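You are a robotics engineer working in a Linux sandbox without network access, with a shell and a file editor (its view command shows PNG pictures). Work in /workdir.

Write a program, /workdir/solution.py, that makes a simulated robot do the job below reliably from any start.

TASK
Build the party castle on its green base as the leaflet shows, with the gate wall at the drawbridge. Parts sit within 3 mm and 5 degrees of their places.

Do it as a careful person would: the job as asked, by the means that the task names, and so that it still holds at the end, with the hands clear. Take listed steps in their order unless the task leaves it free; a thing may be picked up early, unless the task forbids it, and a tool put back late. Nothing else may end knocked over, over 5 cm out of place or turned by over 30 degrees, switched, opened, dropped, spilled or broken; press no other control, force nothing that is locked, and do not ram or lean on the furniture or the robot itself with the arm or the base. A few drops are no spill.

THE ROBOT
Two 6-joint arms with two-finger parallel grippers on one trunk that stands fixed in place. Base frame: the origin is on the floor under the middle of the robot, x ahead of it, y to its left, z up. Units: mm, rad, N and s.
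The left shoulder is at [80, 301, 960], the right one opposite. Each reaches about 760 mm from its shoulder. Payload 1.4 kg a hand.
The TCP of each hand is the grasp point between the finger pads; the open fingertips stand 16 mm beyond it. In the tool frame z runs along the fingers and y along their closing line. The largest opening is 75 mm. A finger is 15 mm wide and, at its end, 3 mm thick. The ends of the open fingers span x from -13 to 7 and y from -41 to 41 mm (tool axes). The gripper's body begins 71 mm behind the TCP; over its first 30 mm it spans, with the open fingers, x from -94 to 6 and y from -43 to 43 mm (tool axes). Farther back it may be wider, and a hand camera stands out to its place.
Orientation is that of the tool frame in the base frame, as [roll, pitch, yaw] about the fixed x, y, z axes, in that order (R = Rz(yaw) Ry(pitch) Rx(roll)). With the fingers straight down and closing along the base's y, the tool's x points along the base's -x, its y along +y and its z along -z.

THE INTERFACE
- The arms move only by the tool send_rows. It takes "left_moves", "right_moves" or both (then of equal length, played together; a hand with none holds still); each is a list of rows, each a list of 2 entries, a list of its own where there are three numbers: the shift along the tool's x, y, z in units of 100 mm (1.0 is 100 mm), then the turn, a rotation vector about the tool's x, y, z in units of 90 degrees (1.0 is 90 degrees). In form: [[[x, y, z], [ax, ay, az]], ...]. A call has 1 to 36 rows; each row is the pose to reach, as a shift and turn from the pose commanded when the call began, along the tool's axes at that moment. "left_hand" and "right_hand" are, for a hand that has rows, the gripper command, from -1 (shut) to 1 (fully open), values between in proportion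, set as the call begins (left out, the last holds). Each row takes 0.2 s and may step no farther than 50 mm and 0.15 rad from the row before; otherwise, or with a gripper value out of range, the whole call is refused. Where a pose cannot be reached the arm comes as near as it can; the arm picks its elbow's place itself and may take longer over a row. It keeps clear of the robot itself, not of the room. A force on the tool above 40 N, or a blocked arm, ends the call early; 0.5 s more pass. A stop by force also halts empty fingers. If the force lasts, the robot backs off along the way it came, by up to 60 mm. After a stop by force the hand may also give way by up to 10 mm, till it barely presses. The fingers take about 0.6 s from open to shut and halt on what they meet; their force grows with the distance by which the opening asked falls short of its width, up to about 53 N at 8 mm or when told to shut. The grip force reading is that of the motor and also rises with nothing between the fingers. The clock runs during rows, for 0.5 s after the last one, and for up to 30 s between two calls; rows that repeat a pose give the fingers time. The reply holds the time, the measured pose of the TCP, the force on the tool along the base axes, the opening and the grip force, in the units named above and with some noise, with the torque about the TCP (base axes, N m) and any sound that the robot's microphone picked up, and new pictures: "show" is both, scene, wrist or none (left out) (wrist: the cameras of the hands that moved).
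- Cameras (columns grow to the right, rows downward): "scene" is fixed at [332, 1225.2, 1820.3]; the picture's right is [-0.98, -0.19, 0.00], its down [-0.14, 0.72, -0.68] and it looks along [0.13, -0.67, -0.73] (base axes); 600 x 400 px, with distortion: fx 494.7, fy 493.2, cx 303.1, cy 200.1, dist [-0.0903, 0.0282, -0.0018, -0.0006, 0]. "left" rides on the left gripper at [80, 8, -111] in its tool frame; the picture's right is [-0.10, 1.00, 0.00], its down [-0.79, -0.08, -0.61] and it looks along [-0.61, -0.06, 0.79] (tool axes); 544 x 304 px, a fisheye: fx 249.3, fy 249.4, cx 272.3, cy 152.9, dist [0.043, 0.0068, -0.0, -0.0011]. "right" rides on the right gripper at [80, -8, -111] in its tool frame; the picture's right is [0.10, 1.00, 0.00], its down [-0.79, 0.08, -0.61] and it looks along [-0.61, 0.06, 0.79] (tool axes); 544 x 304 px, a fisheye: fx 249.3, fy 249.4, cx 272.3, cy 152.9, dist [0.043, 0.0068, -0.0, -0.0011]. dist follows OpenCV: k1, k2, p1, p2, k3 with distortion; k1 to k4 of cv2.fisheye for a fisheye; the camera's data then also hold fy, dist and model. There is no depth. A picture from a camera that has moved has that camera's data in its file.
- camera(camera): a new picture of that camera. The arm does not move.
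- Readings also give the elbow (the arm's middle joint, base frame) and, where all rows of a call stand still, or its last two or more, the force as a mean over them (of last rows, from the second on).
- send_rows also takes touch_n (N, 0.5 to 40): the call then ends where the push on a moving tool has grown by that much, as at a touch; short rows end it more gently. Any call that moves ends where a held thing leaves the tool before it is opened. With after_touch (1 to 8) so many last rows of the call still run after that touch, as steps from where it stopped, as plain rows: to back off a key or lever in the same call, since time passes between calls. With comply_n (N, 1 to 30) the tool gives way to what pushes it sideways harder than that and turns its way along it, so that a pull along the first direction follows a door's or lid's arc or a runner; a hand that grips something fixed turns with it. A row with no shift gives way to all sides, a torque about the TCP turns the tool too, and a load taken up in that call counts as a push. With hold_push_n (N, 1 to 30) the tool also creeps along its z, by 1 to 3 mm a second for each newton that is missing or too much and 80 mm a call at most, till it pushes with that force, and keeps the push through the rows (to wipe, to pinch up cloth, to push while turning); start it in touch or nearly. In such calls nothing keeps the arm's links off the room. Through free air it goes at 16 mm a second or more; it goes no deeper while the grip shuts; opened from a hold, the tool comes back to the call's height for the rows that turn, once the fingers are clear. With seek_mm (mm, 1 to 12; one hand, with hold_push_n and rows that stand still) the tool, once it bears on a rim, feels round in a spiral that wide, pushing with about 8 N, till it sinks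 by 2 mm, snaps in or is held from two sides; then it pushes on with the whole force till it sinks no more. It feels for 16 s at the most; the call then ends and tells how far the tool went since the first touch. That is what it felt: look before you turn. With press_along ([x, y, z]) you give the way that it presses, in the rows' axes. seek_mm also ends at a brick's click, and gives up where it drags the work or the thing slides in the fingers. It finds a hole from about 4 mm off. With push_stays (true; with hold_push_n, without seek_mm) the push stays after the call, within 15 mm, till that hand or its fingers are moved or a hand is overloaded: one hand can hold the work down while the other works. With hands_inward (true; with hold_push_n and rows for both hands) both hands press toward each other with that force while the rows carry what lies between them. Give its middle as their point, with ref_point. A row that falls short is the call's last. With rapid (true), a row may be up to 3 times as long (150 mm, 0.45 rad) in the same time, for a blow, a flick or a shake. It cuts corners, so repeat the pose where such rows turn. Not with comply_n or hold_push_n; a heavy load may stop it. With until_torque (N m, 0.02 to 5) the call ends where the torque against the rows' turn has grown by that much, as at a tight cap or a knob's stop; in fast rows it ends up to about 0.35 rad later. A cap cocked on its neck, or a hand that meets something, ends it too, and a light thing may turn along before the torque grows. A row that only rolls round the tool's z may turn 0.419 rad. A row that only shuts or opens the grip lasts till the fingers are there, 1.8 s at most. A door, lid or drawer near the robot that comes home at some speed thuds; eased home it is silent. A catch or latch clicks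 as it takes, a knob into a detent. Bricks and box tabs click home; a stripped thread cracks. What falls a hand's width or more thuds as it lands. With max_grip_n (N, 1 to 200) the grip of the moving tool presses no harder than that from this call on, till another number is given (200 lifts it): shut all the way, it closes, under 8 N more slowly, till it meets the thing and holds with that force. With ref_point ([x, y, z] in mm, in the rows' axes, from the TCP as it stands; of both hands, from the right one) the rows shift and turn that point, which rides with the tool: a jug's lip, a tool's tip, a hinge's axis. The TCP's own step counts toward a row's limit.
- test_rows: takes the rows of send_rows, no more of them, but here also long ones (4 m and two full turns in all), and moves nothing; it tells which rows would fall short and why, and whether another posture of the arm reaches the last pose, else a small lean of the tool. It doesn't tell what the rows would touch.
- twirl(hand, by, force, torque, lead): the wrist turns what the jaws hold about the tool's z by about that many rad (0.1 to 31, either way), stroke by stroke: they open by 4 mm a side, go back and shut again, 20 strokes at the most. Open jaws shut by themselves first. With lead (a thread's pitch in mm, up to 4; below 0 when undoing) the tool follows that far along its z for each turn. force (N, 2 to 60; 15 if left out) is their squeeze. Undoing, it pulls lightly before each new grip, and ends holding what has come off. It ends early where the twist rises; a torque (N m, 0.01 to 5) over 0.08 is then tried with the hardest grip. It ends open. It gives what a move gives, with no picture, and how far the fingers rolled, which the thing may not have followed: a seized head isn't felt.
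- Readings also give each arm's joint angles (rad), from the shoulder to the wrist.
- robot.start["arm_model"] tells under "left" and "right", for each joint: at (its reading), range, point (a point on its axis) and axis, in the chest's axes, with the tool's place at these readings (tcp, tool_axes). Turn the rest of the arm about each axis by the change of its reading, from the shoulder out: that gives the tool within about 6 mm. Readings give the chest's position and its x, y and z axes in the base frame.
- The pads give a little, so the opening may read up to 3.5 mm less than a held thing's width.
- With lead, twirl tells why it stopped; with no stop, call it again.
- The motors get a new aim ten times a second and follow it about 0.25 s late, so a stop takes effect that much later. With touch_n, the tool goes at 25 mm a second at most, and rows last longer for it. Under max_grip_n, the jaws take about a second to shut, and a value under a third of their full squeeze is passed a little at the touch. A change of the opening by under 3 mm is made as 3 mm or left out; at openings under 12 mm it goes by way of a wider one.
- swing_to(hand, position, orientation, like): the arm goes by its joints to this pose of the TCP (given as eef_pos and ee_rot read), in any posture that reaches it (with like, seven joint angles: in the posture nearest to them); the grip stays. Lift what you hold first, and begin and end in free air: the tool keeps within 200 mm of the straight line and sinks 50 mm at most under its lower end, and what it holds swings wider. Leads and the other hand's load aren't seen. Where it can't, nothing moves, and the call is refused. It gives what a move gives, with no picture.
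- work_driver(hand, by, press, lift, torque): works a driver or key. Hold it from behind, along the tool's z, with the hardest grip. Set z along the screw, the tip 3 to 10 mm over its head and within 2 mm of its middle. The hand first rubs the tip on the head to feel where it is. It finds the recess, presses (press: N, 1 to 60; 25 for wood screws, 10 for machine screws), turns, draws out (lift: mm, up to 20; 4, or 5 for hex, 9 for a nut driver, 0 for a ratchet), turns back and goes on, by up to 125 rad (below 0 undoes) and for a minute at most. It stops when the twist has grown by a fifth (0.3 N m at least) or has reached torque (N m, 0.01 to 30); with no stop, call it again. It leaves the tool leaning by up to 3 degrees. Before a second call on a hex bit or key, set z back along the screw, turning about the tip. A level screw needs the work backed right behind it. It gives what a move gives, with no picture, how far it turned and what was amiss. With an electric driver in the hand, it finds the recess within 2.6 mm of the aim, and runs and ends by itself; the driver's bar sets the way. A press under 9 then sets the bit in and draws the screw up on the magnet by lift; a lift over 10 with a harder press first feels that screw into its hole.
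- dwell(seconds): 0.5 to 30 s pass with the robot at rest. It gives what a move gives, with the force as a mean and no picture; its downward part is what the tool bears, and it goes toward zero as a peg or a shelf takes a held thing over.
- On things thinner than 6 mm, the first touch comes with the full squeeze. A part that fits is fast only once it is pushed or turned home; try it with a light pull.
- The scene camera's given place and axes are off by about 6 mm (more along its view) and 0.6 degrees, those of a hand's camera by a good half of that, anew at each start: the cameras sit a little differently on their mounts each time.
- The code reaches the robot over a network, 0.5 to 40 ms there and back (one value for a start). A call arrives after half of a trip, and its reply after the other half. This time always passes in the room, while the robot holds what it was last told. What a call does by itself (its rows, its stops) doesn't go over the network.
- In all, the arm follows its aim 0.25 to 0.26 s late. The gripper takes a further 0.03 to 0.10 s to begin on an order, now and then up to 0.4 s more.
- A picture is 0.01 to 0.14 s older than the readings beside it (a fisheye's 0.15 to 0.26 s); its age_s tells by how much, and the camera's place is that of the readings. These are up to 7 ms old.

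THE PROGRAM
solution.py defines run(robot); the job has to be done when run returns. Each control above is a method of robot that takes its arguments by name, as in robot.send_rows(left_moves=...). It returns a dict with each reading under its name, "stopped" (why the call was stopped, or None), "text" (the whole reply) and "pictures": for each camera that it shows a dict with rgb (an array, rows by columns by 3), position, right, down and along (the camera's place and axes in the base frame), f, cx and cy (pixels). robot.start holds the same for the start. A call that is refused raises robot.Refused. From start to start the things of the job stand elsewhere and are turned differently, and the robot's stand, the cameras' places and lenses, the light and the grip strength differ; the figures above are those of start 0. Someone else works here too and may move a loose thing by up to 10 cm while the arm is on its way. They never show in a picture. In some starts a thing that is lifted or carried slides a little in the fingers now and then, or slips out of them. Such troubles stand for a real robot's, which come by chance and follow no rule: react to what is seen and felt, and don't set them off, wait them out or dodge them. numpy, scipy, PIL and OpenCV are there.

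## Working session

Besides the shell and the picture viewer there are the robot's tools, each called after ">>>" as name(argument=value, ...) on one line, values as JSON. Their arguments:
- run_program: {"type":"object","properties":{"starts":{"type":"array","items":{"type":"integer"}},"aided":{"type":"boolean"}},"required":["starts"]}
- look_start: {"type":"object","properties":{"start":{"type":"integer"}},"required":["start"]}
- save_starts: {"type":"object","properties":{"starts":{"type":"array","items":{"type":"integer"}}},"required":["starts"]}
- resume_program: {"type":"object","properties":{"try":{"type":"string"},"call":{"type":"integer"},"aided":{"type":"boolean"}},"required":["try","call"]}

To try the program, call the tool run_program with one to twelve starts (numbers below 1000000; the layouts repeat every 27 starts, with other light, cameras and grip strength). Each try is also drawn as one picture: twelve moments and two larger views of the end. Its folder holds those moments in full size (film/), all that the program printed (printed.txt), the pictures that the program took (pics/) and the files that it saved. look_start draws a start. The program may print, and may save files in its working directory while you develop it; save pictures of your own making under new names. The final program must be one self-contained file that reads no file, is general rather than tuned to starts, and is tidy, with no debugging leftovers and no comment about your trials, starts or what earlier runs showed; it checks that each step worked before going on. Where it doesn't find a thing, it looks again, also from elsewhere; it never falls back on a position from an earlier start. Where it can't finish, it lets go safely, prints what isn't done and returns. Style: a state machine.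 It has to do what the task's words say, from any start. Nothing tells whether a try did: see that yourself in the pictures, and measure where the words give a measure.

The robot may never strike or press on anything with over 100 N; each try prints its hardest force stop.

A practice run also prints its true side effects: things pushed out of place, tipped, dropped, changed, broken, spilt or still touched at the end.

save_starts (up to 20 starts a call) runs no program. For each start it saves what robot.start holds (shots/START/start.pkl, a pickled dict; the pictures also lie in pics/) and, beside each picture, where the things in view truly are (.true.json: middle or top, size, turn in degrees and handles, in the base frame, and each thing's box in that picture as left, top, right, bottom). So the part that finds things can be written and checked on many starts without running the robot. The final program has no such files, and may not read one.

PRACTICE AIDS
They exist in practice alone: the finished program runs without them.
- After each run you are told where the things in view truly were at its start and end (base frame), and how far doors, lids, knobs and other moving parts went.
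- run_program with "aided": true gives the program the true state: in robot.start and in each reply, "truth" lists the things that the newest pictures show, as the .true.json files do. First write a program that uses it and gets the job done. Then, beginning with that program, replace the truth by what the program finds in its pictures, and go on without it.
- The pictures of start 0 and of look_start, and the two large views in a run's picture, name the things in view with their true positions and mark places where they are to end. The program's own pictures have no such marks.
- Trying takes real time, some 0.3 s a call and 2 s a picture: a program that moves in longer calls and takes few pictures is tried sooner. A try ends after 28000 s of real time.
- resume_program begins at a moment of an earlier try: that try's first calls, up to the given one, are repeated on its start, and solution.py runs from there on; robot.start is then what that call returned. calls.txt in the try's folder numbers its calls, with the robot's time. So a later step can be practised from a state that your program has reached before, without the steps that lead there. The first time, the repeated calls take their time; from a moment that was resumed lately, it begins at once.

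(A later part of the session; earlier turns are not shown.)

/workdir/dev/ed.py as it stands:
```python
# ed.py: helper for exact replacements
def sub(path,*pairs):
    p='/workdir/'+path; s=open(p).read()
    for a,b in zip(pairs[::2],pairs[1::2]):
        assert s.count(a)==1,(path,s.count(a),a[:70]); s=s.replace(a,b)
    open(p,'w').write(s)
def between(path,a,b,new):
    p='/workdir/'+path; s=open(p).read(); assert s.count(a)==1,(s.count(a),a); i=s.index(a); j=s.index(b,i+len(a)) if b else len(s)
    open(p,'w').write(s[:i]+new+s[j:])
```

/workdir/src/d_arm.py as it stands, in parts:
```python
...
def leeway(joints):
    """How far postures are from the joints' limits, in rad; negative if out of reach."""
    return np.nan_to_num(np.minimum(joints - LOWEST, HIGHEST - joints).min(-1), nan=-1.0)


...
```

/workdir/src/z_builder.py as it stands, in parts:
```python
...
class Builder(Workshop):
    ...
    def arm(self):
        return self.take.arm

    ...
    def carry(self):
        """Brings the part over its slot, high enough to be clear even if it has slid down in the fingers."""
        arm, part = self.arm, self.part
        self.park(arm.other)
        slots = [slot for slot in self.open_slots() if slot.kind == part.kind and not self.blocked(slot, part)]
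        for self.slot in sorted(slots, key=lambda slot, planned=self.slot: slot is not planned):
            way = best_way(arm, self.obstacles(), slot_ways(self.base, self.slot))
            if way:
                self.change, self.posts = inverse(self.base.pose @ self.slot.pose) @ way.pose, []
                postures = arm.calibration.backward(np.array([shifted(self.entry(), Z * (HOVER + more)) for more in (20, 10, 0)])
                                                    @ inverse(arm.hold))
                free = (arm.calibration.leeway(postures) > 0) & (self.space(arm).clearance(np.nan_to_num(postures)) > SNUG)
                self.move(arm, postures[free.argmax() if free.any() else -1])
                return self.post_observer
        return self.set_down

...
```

```bash
cd /workdir && cat src/c_vision.py src/i_finding.py; cat dev/build.sh
```

```text
# ---------------------------------------------------------------- pictures and fitting


def ramp(values, level, width):
    return np.clip((values - level) / width + 0.5, 0, 1)


def likeness(colours, paint):
    """How much colours look like a paint (a row of PAINT_TABLE, or one for each), from 0 to 1."""
    red, blue, least, most, stray, darkest, brightest = np.moveaxis(paint, -1, 0)
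    logs = np.log(np.maximum(colours, 0) + 4)
    a, b = logs[..., 0] - logs[..., 1], logs[..., 2] - logs[..., 1]
    size = np.hypot(red, blue)
    depth, aside = (a * red + b * blue) / size, abs(a * blue - b * red) / size
    light = (colours[..., 0] + colours[..., 1] + colours[..., 2]) / 3
    soft = 0.04 + 0.2 * size
    return (ramp(depth, least * size, soft) * ramp(-depth, -most * size, soft) * ramp(-aside, -stray, 0.7 * stray)
            * ramp(light, darkest, 20) * ramp(-light, -brightest, 30))


class Body:
    """A shape, or a camera, at a pose."""

    def __init__(self, pose, shape=None):
        self.pose, self.shape = pose, shape

    def hides(self, eye, points, grow=0.0):
        back = inverse(self.pose)
        return self.shape.hides(apply(back, eye), apply(back, points), grow)

    def distance(self, points):
        return self.shape.distance((points - self.pose[:3, 3]) @ self.pose[:3, :3])

    @property
    def centre(self):
        return apply(self.pose, self.shape.centre)

    @property
    def corners(self):
        return apply(self.pose, self.shape.corners)


def camera_pose(picture):
    left, _, right = np.linalg.svd(np.array([picture["right"], picture["down"], picture["along"]], float).T)
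    return frame(picture["position"], left @ right)


class Camera(Body):
    """A hand's fisheye camera at a pose; `gripper` is the hand in the camera's own frame."""

    def __init__(self, picture, pose, gripper, screens=()):
        super().__init__(pose)
        self.size = np.array(np.shape(picture["rgb"])[1::-1])
        self.focal = np.array([picture["f"], picture["fy"]])
        self.middle = np.array([picture["cx"], picture["cy"]])
        self.lens = np.asarray(picture["dist"], float)
        self.gripper, self.screens = gripper, list(screens)

    def stretch(self, angle):
        square = angle * angle
        return 1 + square * (self.lens[0] + square * (self.lens[1] + square * (self.lens[2] + square * self.lens[3])))

    def project(self, points):
        local = (np.asarray(points, float) - self.pose[:3, 3]) @ self.pose[:3, :3]
        radius = np.hypot(local[..., 0], local[..., 1]) + 1e-9
        angle = np.minimum(np.arctan2(radius, local[..., 2]), 1.6)
        return local[..., :2] * (angle * self.stretch(angle) / radius)[..., None] * self.focal + self.middle

    def local_rays(self, pixels):
        flat = (np.asarray(pixels, float) - self.middle) / self.focal
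        radius = angle = norm(flat) + 1e-12
        for _ in range(5):
            angle = radius / self.stretch(angle)
        return np.concatenate([flat * (np.sin(angle) / radius)[..., None], np.cos(angle)[..., None]], -1)

    def rays(self, pixels):
        return self.local_rays(pixels) @ self.pose[:3, :3].T

    def on_level(self, pixels, height):
        rays = self.rays(pixels)
        return self.pose[:3, 3] + rays * ((height - self.pose[2, 3]) / np.minimum(rays[..., 2], -1e-3))[..., None]

    def contains(self, pixels, border=3):
        inside = ((pixels > border) & (pixels < self.size - 1 - border)).all(-1)
        return inside & (norm(pixels - self.middle) < 1.08 * self.focal[0])

    def unhidden(self, points, others, grow=2.0):
        """Which points are in the picture with none of the other bodies in front."""
        seen = self.contains(self.project(points))
        eye = self.pose[:3, 3]
        short = points - unit(points - eye) * 2 * grow
        for body in itertools.chain([Body(self.pose @ self.gripper.pose, self.gripper.shape)], self.screens, others):
            if seen.any():
                seen[seen] = ~body.hides(eye, short[seen], grow)
        return seen


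class View(Camera):
    """A hand camera's picture, balanced on the gripper's grey."""

    def __init__(self, picture, pose, gripper, screens=()):
        super().__init__(picture, pose, gripper, screens)
        rgb = np.asarray(picture["rgb"], np.float32)
        grey = rgb[-22:-4, 215:330].mean((0, 1)) + 4
        self.image = cv2.GaussianBlur(rgb * (grey.mean() / grey), (0, 0), 0.6)

    def open_pixels(self):
        """The pixels that the camera's own hand leaves free."""
        mask = np.zeros(self.image.shape[:2], np.uint8)
        for solid in self.gripper.shape.solids:
            outline = self.project(apply(self.pose @ self.gripper.pose, solid.skin(15)[0]))
            cv2.fillConvexPoly(mask, cv2.convexHull(np.round(outline).astype(np.int32)), 1)
        return cv2.dilate(mask, np.ones((7, 7))) == 0

    def shows(self, points):
        pixels = self.project(points)
        columns, rows = np.moveaxis(np.clip(np.round(pixels), 0, self.size - 1).astype(int), -1, 0)
        return self.contains(pixels) & self.open_pixels[rows, columns]

    def colours(self, pixels):
        pixels = np.asarray(pixels, np.float32)
        return cv2.remap(self.image, pixels[..., 0], pixels[..., 1], cv2.INTER_CUBIC, borderMode=cv2.BORDER_REPLICATE)


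class Sighting:
    """The edges of one body in one picture: where they should be, and where they are found."""

    def __init__(self, view, body, others=()):
        self.view, self.body = view, body
        eye = apply(inverse(body.pose), view.pose[:3, 3])
        edges = body.shape.visible_edges(eye)
        seen = view.unhidden(apply(body.pose, edges[0]), [other for other in others if other is not body])
        self.points, self.directions, self.outward, self.paints = (values[seen] for values in edges)
        self.found = np.zeros(len(self.points), bool)
        self.normals = np.zeros((len(self.points), 3))

    def search(self, reach):
        """Looks across each edge, up to `reach` pixels to either side, for the step in colour that belongs to it."""
        if not len(self.points):
            return
        view, pose = self.view, self.body.pose
        pixels, ahead, outside = view.project(apply(pose, [self.points, self.points + 0.1 * self.directions,
                                                           self.points + 0.1 * self.outward]))
        tangent = unit(ahead - pixels)
        across = tangent[:, ::-1] * [1, -1]
        across *= np.sign(((outside - pixels) * across).sum(1))[:, None]
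        steps = np.arange(-reach - 2.5, reach + 2.6, 0.5)
        lines = pixels[:, None] + steps[:, None] * across[:, None]
        colours = (view.colours(lines + 0.6 * tangent[:, None]) + view.colours(lines - 0.6 * tangent[:, None])) / 2
        slope = norm(colours[:, 2:] - colours[:, :-2])[:, 3:-3]
        inner, outer, steps = colours[:, :-8], colours[:, 8:], steps[4:-4]
        inside, beyond = self.paints[:, :1], self.paints[:, 1:]
        fitting = np.where(beyond == OUTLINE, 1 - 0.7 * likeness(outer, PAINT_TABLE[inside]),
                           np.where(beyond == DARKER, ramp(inner[..., 1] / (outer[..., 1] + 1), 1.1, 0.12),
                                    0.3 + 0.7 * likeness(outer, PAINT_TABLE[beyond])))
        merit = likeness(inner, PAINT_TABLE[inside]) * fitting * np.minimum(slope / 12, 1)
        peaks = (slope[:, 1:-1] >= slope[:, 2:]) & (slope[:, 1:-1] > slope[:, :-2]) & (merit[:, 1:-1] > 0.2)
        merit = merit[:, 1:-1] * peaks * np.exp(-(steps[1:-1] / (reach + 1)) ** 2)
        rows, best = np.arange(len(merit)), merit.argmax(1) + 1
        before, peak, after = (slope[rows, best + k] for k in (-1, 0, 1))
        offset = steps[best] + 0.25 * (before - after) / np.minimum(before - 2 * peak + after, -1e-6)
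        edge = pixels + across * np.clip(offset, -reach - 1, reach + 1)[:, None]
        self.found = (merit[rows, best - 1] > 0) & view.contains(edge)
        rays = view.local_rays(edge)
        normals = unit(cross(rays, view.local_rays(edge + tangent)))
        self.normals = normals * np.sign((normals * (view.local_rays(edge + across) - rays)).sum(1))[:, None]

    def misses(self):
        """The misses in pixels at the edges found, and how they change with steps of the body and of the camera."""
        points = apply(self.body.pose, self.points[self.found])
        rays = points - self.view.pose[:3, 3]
        normals = self.normals[self.found] @ self.view.pose[:3, :3].T * (self.view.focal[0] / norm(rays))[:, None]
        return ((normals * rays).sum(1), np.hstack([normals, cross(points - self.body.pose[:3, 3], normals)]),
                -np.hstack([normals, cross(rays, normals)]))

    def agreeing(self):
        """How many edge points are found within a pixel of their places, or at close range within three quarters of a mm."""
        return int((abs(self.misses()[0]) < max(1.0, 190 / norm(self.body.centre - self.view.pose[:3, 3]))).sum())


def spread(shift, angle):
    """The weight matrix for standard errors in mm and in degrees, each one number or three."""
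    return np.diag(np.concatenate([np.broadcast_to(shift, 3), np.broadcast_to(angle, 3) * DEG]) ** -2.0)


class Belief:
    """What is known of a body's pose beforehand, by itself or relative to another body."""

    def __init__(self, body, weight, pose=None, anchor=None):
        self.body, self.weight, self.anchor = body, weight, anchor
        self.pose = body.pose if pose is None else pose

    def miss(self):
        """The miss, and how it changes with a step of each body that it ties."""
        if self.anchor is None:
            return difference(self.body.pose, self.pose), [(self.body, np.eye(6))]
        lever = -np.eye(6)
        lever[:3, 3:] = cross(np.eye(3), self.body.pose[:3, 3] - self.anchor.pose[:3, 3])
        return difference(self.body.pose, self.anchor.pose @ self.pose), [(self.body, np.eye(6)), (self.anchor, lever)]


def adjust(sightings, beliefs, scale):
    """Moves the bodies that have beliefs so that the edges found fit best; returns each one's covariance."""
    bodies = list(dict.fromkeys(belief.body for belief in beliefs))
    slots = {body: slice(6 * i, 6 * i + 6) for i, body in enumerate(bodies)}
    for _ in range(3):
        normal, gradient = np.zeros((6 * len(bodies),) * 2), np.zeros(6 * len(bodies))
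        terms = []
        for belief in beliefs:
            miss, slopes = belief.miss()
            terms.append((miss, [(body, slope, belief.weight @ slope) for body, slope in slopes]))
        for sighting in sightings:
            miss, by_body, by_view = sighting.misses()
            weight = (1 / (1 + (miss / scale) ** 2) / (1.5 * scale) ** 2)[:, None]
            terms.append((miss, [(sighting.body, by_body, weight * by_body), (sighting.view, by_view, weight * by_view)]))
        for miss, slopes in terms:
            slopes = [entry for entry in slopes if entry[0] in slots]
            for body, _, weighted in slopes:
                gradient[slots[body]] += weighted.T @ miss
                for other, slope, _ in slopes:
                    normal[slots[body], slots[other]] += weighted.T @ slope
        covariance = np.linalg.inv(normal)
        step = -covariance @ gradient
        for body, slot in slots.items():
            body.pose = nudge(body.pose, step[slot])
    return {body: covariance[slot, slot] for body, slot in slots.items()}


def fit(views, bodies, beliefs, others=(), reaches=(8, 4, 2, 1.5)):
    """Fits bodies (and cameras) to pictures, from coarse to fine; returns the sightings and the covariances."""
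    everything = list(dict.fromkeys([*bodies, *others]))
    for stage, reach in enumerate(reaches):
        if stage == 0 or reaches[stage - 1] > 3:
            sightings = [Sighting(view, body, everything) for view in views for body in bodies]
        for sighting in sightings:
            sighting.search(reach)
        covariances = adjust(sightings, beliefs, max(0.35, reach / 4))
    return sightings, covariances


# ---------------------------------------------------------------- finding things


class Thing(Body):
    """A part of the castle, or a fixture."""

    def __init__(self, kind, pose):
        super().__init__(pose, SHAPES[kind])
        self.kind = kind
        self.stance = None  # its pose in the base's frame, once it is in its place


def paint_of(view, paint):
    return likeness(view.image, PAINT_TABLE[PAINT_NAMES.index(paint)])


def agreement(sightings, body):
    """How many of a body's edge points are found where they should be, and what share of those in view that is."""
    own = [sighting for sighting in sightings if sighting.body is body]
    count = sum(sighting.agreeing() for sighting in own)
    return count, count / max(1, sum(len(sighting.points) for sighting in own))


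def shown(sightings, body, least=0.3):
    """Whether a body is found where it should be: not if clearly less than the `least` share of its edges are.
    None if too little of it is in view to tell."""
    own = [sighting for sighting in sightings if sighting.body is body]
    count, total = sum(sighting.agreeing() for sighting in own), sum(len(sighting.points) for sighting in own)
    return False if count < least * total - 14 else True if count >= max(22, 0.42 * total) else None


def spot_base(view):
    """The base's pose, flat on the table, from one picture that shows nearly all of it; or None."""
    mask = cv2.morphologyEx((paint_of(view, "green") > 0.5).astype(np.uint8), cv2.MORPH_OPEN, np.ones((3, 3)))
    _, labels, sizes, _ = cv2.connectedComponentsWithStats(cv2.dilate(mask, np.ones((9, 9))))
    found = []
    for label in np.argsort(-sizes[1:, cv2.CC_STAT_AREA])[:3] + 1:
        pixels = np.argwhere((labels == label) & (mask > 0))[:, ::-1]
        middle, sides, angle = cv2.minAreaRect(view.on_level(pixels, BASE_TOP - 3)[:, :2].astype(np.float32))
        if min(sides) < 150 or max(sides) > 300:
            continue
        for quarter in range(4):
            base = Thing("base", standing(*middle, BASE_TOP, (angle + 90 * quarter) * DEG))
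            sightings, _ = fit([view], [base], [Belief(base, spread(25, [3, 3, 8]))], reaches=(20, 12, 8, 4, 2, 1.5))
            found.append((*agreement(sightings, base), base.pose))
    count, share, pose = max(found, key=lambda entry: entry[0], default=(0, 0, None))
    return standing(*pose[:2, 3], BASE_TOP, yaw_of(pose)) if count > 100 and share > 0.55 else None


def locate(thing, views, others, weight, reaches):
    """Fits one thing to the nearest pictures that show it; returns its agreement with them."""
    probes = apply(thing.pose, LOOKS[thing.kind].corners)
    near = sorted(views, key=lambda view: norm(view.pose[:3, 3] - thing.centre))
    used = [copy.copy(view) for view in itertools.islice((view for view in near if view.shows(probes).mean() > 0.4), 7)]
    beliefs = [Belief(thing, weight)] + [Belief(view, spread(0.7, 0.15)) for view in used]
    sightings = fit(used, [thing], beliefs, others, reaches)[0]
    count, share = agreement(sightings, thing)
    return count - 0.7 * max((sighting.agreeing() for sighting in sightings), default=0), share


# How each kind is picked out: its paint, the corners of a convex patch of that, and the ways that it may rest,
# each as its lean, the heights over the table and the turns to try.
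Look = collections.namedtuple("Look", "paint corners rests")
WALL_RESTS = [(0, (9,), range(0, 180, 12)), (90, (4, 20), range(0, 360, 20))]
ROOF_RESTS = [(0, (0, 9, 18), (0,)), (15, (0,), range(0, 360, 45)), (116, (4, 18), range(0, 360, 30))]
FLAG_RESTS = [(0, (7,), range(0, 360, 15)), (90, (4, 18), range(0, 360, 20)), (-90, (4, 18), range(0, 360, 20))]
LOOKS = {
    "base": Look("green", rectangle((-105, 105), (-110, 110)), []),
    "tower": Look("cream", box((-22, 22), (-22, 22), (0, TOWER_HEIGHT)).corners, []),
    "wall": Look("grey", box((-WALL_HALF, WALL_HALF), (-3, 3), (0, WALL_HEIGHT - 4)).corners, WALL_RESTS),
    "gate": Look("pink", box((-WALL_HALF, WALL_HALF), (-3, 3), (0, GATE_HEIGHT - 4)).corners, WALL_RESTS),
    "blue roof": Look("blue", SHAPES["blue roof"].corners[::4], ROOF_RESTS),
    "purple roof": Look("purple", SHAPES["purple roof"].corners[::4], ROOF_RESTS),
    "flag": Look("yellow", SHAPES["flag"].solids[1].corners, FLAG_RESTS),
    "rack": Look("board", rectangle((-139, 139), (-134, 134), BOARD_HEIGHT), []),
    "stand": Look("board", rectangle((-139, 139), (-134, 134), BOARD_HEIGHT), []),
    "leaflet": Look("green", apply(PAGE, PAGE_PATCHES[0]), [(0, (0,), range(-40, 41, 3))]),
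}
HOLDERS = {"rack": (("wall", "gate"), RACK_PLACES), "stand": (("flag",), STAND_PLACES)}
FIXTURES = ("leaflet", *HOLDERS)
COMPASS = np.array(circle(1, 0, 12))[:, :2]
WINDOW_SPOTS = np.array([apply(turn(Z, quarter * math.pi / 2), (side * WINDOW_MIDDLE, -TOWER_HALF, np.mean(WINDOW_HEIGHTS)))
                         for quarter in range(4) for side in (-1, 1)])


def placed_at(poses, points):
    return np.asarray(points, float) @ poses[:, :3, :3].transpose(0, 2, 1) + poses[:, None, :3, 3]


def read_off(view, values, pixels):
    """A map's values at pixels, and which of those the picture shows."""
    columns, rows = np.moveaxis(np.clip(np.round(pixels), 0, view.size - 1).astype(int), -1, 0)
    return values[rows, columns], view.contains(pixels) & view.open_pixels[rows, columns]


def filling(views, maps, poses, corners):
    """How well the paint in the pictures fills the outline of a convex patch at each pose, and ends there."""
    places = placed_at(poses, corners)
    total, count = np.zeros(len(poses)), np.zeros(len(poses))
    outward = np.vstack([COMPASS, unit(COMPASS + np.roll(COMPASS, 1, 0))])
    for view, values in zip(views, maps):
        near = np.flatnonzero(view.shows(places.mean(1)) & (norm(places.mean(1) - view.pose[:3, 3]) < 600))
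        pixels = view.project(places[near])
        rim = np.take_along_axis(pixels, (pixels @ COMPASS.T).argmax(1)[..., None], 1)
        rim = np.hstack([rim, (rim + np.roll(rim, 1, 1)) / 2])
        inside, seen = read_off(view, values, 0.75 * rim + 0.25 * rim.mean(1, keepdims=True))
        outside = read_off(view, values, rim + 4 * outward)[0]
        total[near] += (inside * (1 - 0.7 * outside) * seen).mean(1)
        count[near] += seen.mean(1)
    return total / (count + 1)


def blobs(view, values, least, most):
    """The middles of the patches in a map that have between so many pixels."""
    _, _, sizes, middles = cv2.connectedComponentsWithStats(((values > 0.5) & view.open_pixels).astype(np.uint8))
    return middles[1:][(sizes[1:, cv2.CC_STAT_AREA] >= least) & (sizes[1:, cv2.CC_STAT_AREA] <= most)]


def resting(kind, lean):
    """The pose of a thing that is tipped about its x axis by so many degrees and rests on the level z = 0."""
    pose = turn(X, lean * DEG)
    return shifted(pose, -Z * apply(pose, SHAPES[kind].corners)[:, 2].min())


def blob_guesses(kind, views, maps):
    """Poses that put the middle of a thing's paint on the middle of a patch, for each way that it may rest."""
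    rests = np.reshape([standing(0, 0, TABLE + height, yaw * DEG) @ resting(kind, lean)
                        for lean, heights, yaws in LOOKS[kind].rests for height in heights for yaw in yaws], (-1, 4, 4))
    middles = placed_at(rests, LOOKS[kind].corners).mean(1)
    for view, values in zip(views, maps):
        for pixel in blobs(view, values, 15 if kind == "flag" else 150, 30000):
            poses = rests.copy()
            poses[:, :3, 3] += view.on_level(pixel, middles[:, 2]) - middles
            yield from poses


def window_map(view):
    """Where a picture has small patches that are more purple than the cream round them."""
    logs = np.log(view.image + 4)
    blue = cv2.GaussianBlur(logs[..., 2] - logs[..., 1], (0, 0), 0.8)
    peaks = cv2.morphologyEx(blue, cv2.MORPH_TOPHAT, np.ones((15, 15)))
    return ramp(peaks, 0.2, 0.12) * ramp(blue, 0.03, 0.1) * (logs[..., 0] > logs[..., 1] + 0.03)


def tower_guesses(views, maps):
    """Poses of a tower, upright, leaning or lying, whose upper face has its windows on two patches."""
    middle = WINDOW_SPOTS[:2].mean(0)
    for view, values in zip(views, maps):
        pixels = blobs(view, values, 5, 700)
        for lean in (0, 25, 55, 78, 90, 105):
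            rest = shifted(resting("tower", -lean), Z * (TABLE + 4))
            places = view.on_level(pixels, apply(rest, middle)[2])
            gaps = places[:, None] - places
            for i, j in np.argwhere(abs(norm(gaps) - 2 * WINDOW_MIDDLE) < 4.5):
                pose = turn(Z, math.atan2(gaps[i, j, 1], gaps[i, j, 0])) @ rest
                pose = shifted(pose, (places[i] + places[j]) / 2 - apply(pose, middle))
                if apply(inverse(pose), view.pose[:3, 3])[1] < -2 * TOWER_HALF:
                    yield pose


def peg_guesses(views):
    """Poses of an upright tower that has its peg on a small wooden patch; seen from above it shows no windows."""
    for view in views:
        for pixel, height in itertools.product(blobs(view, paint_of(view, "wood"), 30, 700), (0, BOARD_HEIGHT)):
            x, y, _ = view.on_level(pixel, TABLE + height + TOWER_HEIGHT + 0.7 * PEG_HEIGHT)
            yield from (standing(x, y, TABLE + height, yaw * DEG) for yaw in range(0, 90, 15))


def holder_guesses(kind, known):
    """Poses of a part in each place of its holder, or of a holder round each of its parts."""
    for holder, (kinds, places) in HOLDERS.items():
        for thing, place in itertools.product(known, places):
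            if thing.kind == holder and kind in kinds:
                yield thing.pose @ place
            elif thing.kind in kinds and kind == holder:
                for pose in (thing.pose @ turn(Z, half) @ inverse(place) for half in (0, math.pi)):
                    yield standing(*pose[:2, 3], TABLE, yaw_of(pose))


def guesses(kind, views, known):
    """Likely poses of a thing of this kind, the likeliest first."""
    maps = [paint_of(view, LOOKS[kind].paint) for view in views]
    windows = [window_map(view) for view in views] if kind == "tower" else []
    held = list(holder_guesses(kind, known))
    marked = [*tower_guesses(views, windows), *peg_guesses(views)] if windows else []
    poses = np.reshape([*held, *blob_guesses(kind, views, maps), *marked], (-1, 4, 4))
    favour = 0.3 * (np.arange(len(poses)) < len(held))
    kept = (abs(poses[:, 0, 3] - 510) < 390) & (abs(poses[:, 1, 3] - 100) < 700)
    poses = poses[kept]
    scores = filling(views, maps, poses, LOOKS[kind].corners) + favour[kept]
    if kind == "leaflet":
        scores += filling(views, maps, poses, apply(PAGE, PAGE_PATCHES[1]))
    if windows:
        hits, seen = zip(*(read_off(view, cv2.dilate(values, np.ones((5, 5))), view.project(placed_at(poses, WINDOW_SPOTS)))
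                           for view, values in zip(views, windows)))
        scores += (np.array(hits) * seen).sum((0, 2)) / (np.sum(seen, (0, 2)) + 8)
    order = np.argsort(-scores)
    return poses[order[scores[order] > 0.15]]


def overlap(thing, other):
    """Whether two things would be in the same place; thin ones need not meet for that, and boards only count among themselves."""
    if (thing.kind in HOLDERS) != (other.kind in HOLDERS):
        return False
    cores = [apply(body.pose, 0.7 * body.shape.edges[::8, :3] + 0.3 * body.shape.centre) for body in (thing, other)]
    near = 6 if thing.kind == other.kind and thing.kind in ("wall", "flag") else -4
    return min(thing.distance(cores[1]).min(), other.distance(cores[0]).min()) < near


def search(kind, count, views, known, least):
    """Up to so many things of a kind that the pictures show, with the `least` share of their edges, besides the known ones."""
    found, tried = [], []
    weight = spread([10, 10, 0.5], [0.1, 0.1, 6]) if kind in FIXTURES else spread(8, 10)
    for pose in guesses(kind, views, known):
        thing, corners = Thing(kind, pose), apply(pose, LOOKS[kind].corners)
        if any(norm(corners[:, None] - earlier).min(1).max() < 9 for earlier in tried):
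            continue
        if any(overlap(thing, other) for other in known) or sum(overlap(thing, entry[2]) for entry in found) >= 3:
            continue
        tried.append(corners)
        points, share = locate(thing, views, known, weight, (24, 16) * (kind == "leaflet") + (10, 6, 3, 1.5))
        sunk = TABLE - thing.corners[:, 2].min()
        if points > 30 and share > least and sunk < 8 and not any(overlap(thing, other) for other in known):
            found.append((points * share ** 2, share, thing))
        best = []
        for _, share, thing in sorted(found, key=lambda entry: -entry[0]):
            if len(best) < count and not any(overlap(thing, other) for _, other in best):
                best.append((share, thing))
        if len(tried) >= (2 + 2 * count if sum(share > 0.8 for share, _ in best) == count else 14 + 6 * count):
            break
    return [thing for _, thing in best] if tried else []
#!/bin/sh
# build.sh [dev main file]
cd /workdir
if [ -n "$1" ]; then cat src/[a-z]_*.py dev/keep.py "$@" > solution.py; else cat src/[a-z]_*.py > solution.py; fi
python3 -m py_compile solution.py
```

```bash
cd /workdir && python3 - <<'E'
exec(open('dev/ed.py').read())
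sub('src/z_builder.py',"free = (arm.calibration.leeway(postures) > 0) &","free = (arm.calibration.leeway(postures) > 0.1) &")
E
dev/build.sh dev/m_run.py && cat dev/options.txt && cat dev/sm.sh
```

```text
parts=99 troubles=8 views=1
#!/bin/sh
# sm.sh RUN : summary of the logs
for d in /workdir/runs/$1*; do echo "$(basename $d) $(tail -1 $d/log.txt) shakes $(grep -c ' shake' $d/log.txt) dips $(grep -c ' dip ' $d/log.txt)"; grep -E "TROUBLE|SLID|GONE|ABSENT|TRULY|Error|PRINT [NT][oh]" $d/log.txt | grep -v "castle is built" | sed 's/  */ /g' | cut -c1-${2:-150} | head -${3:-8}; done
```

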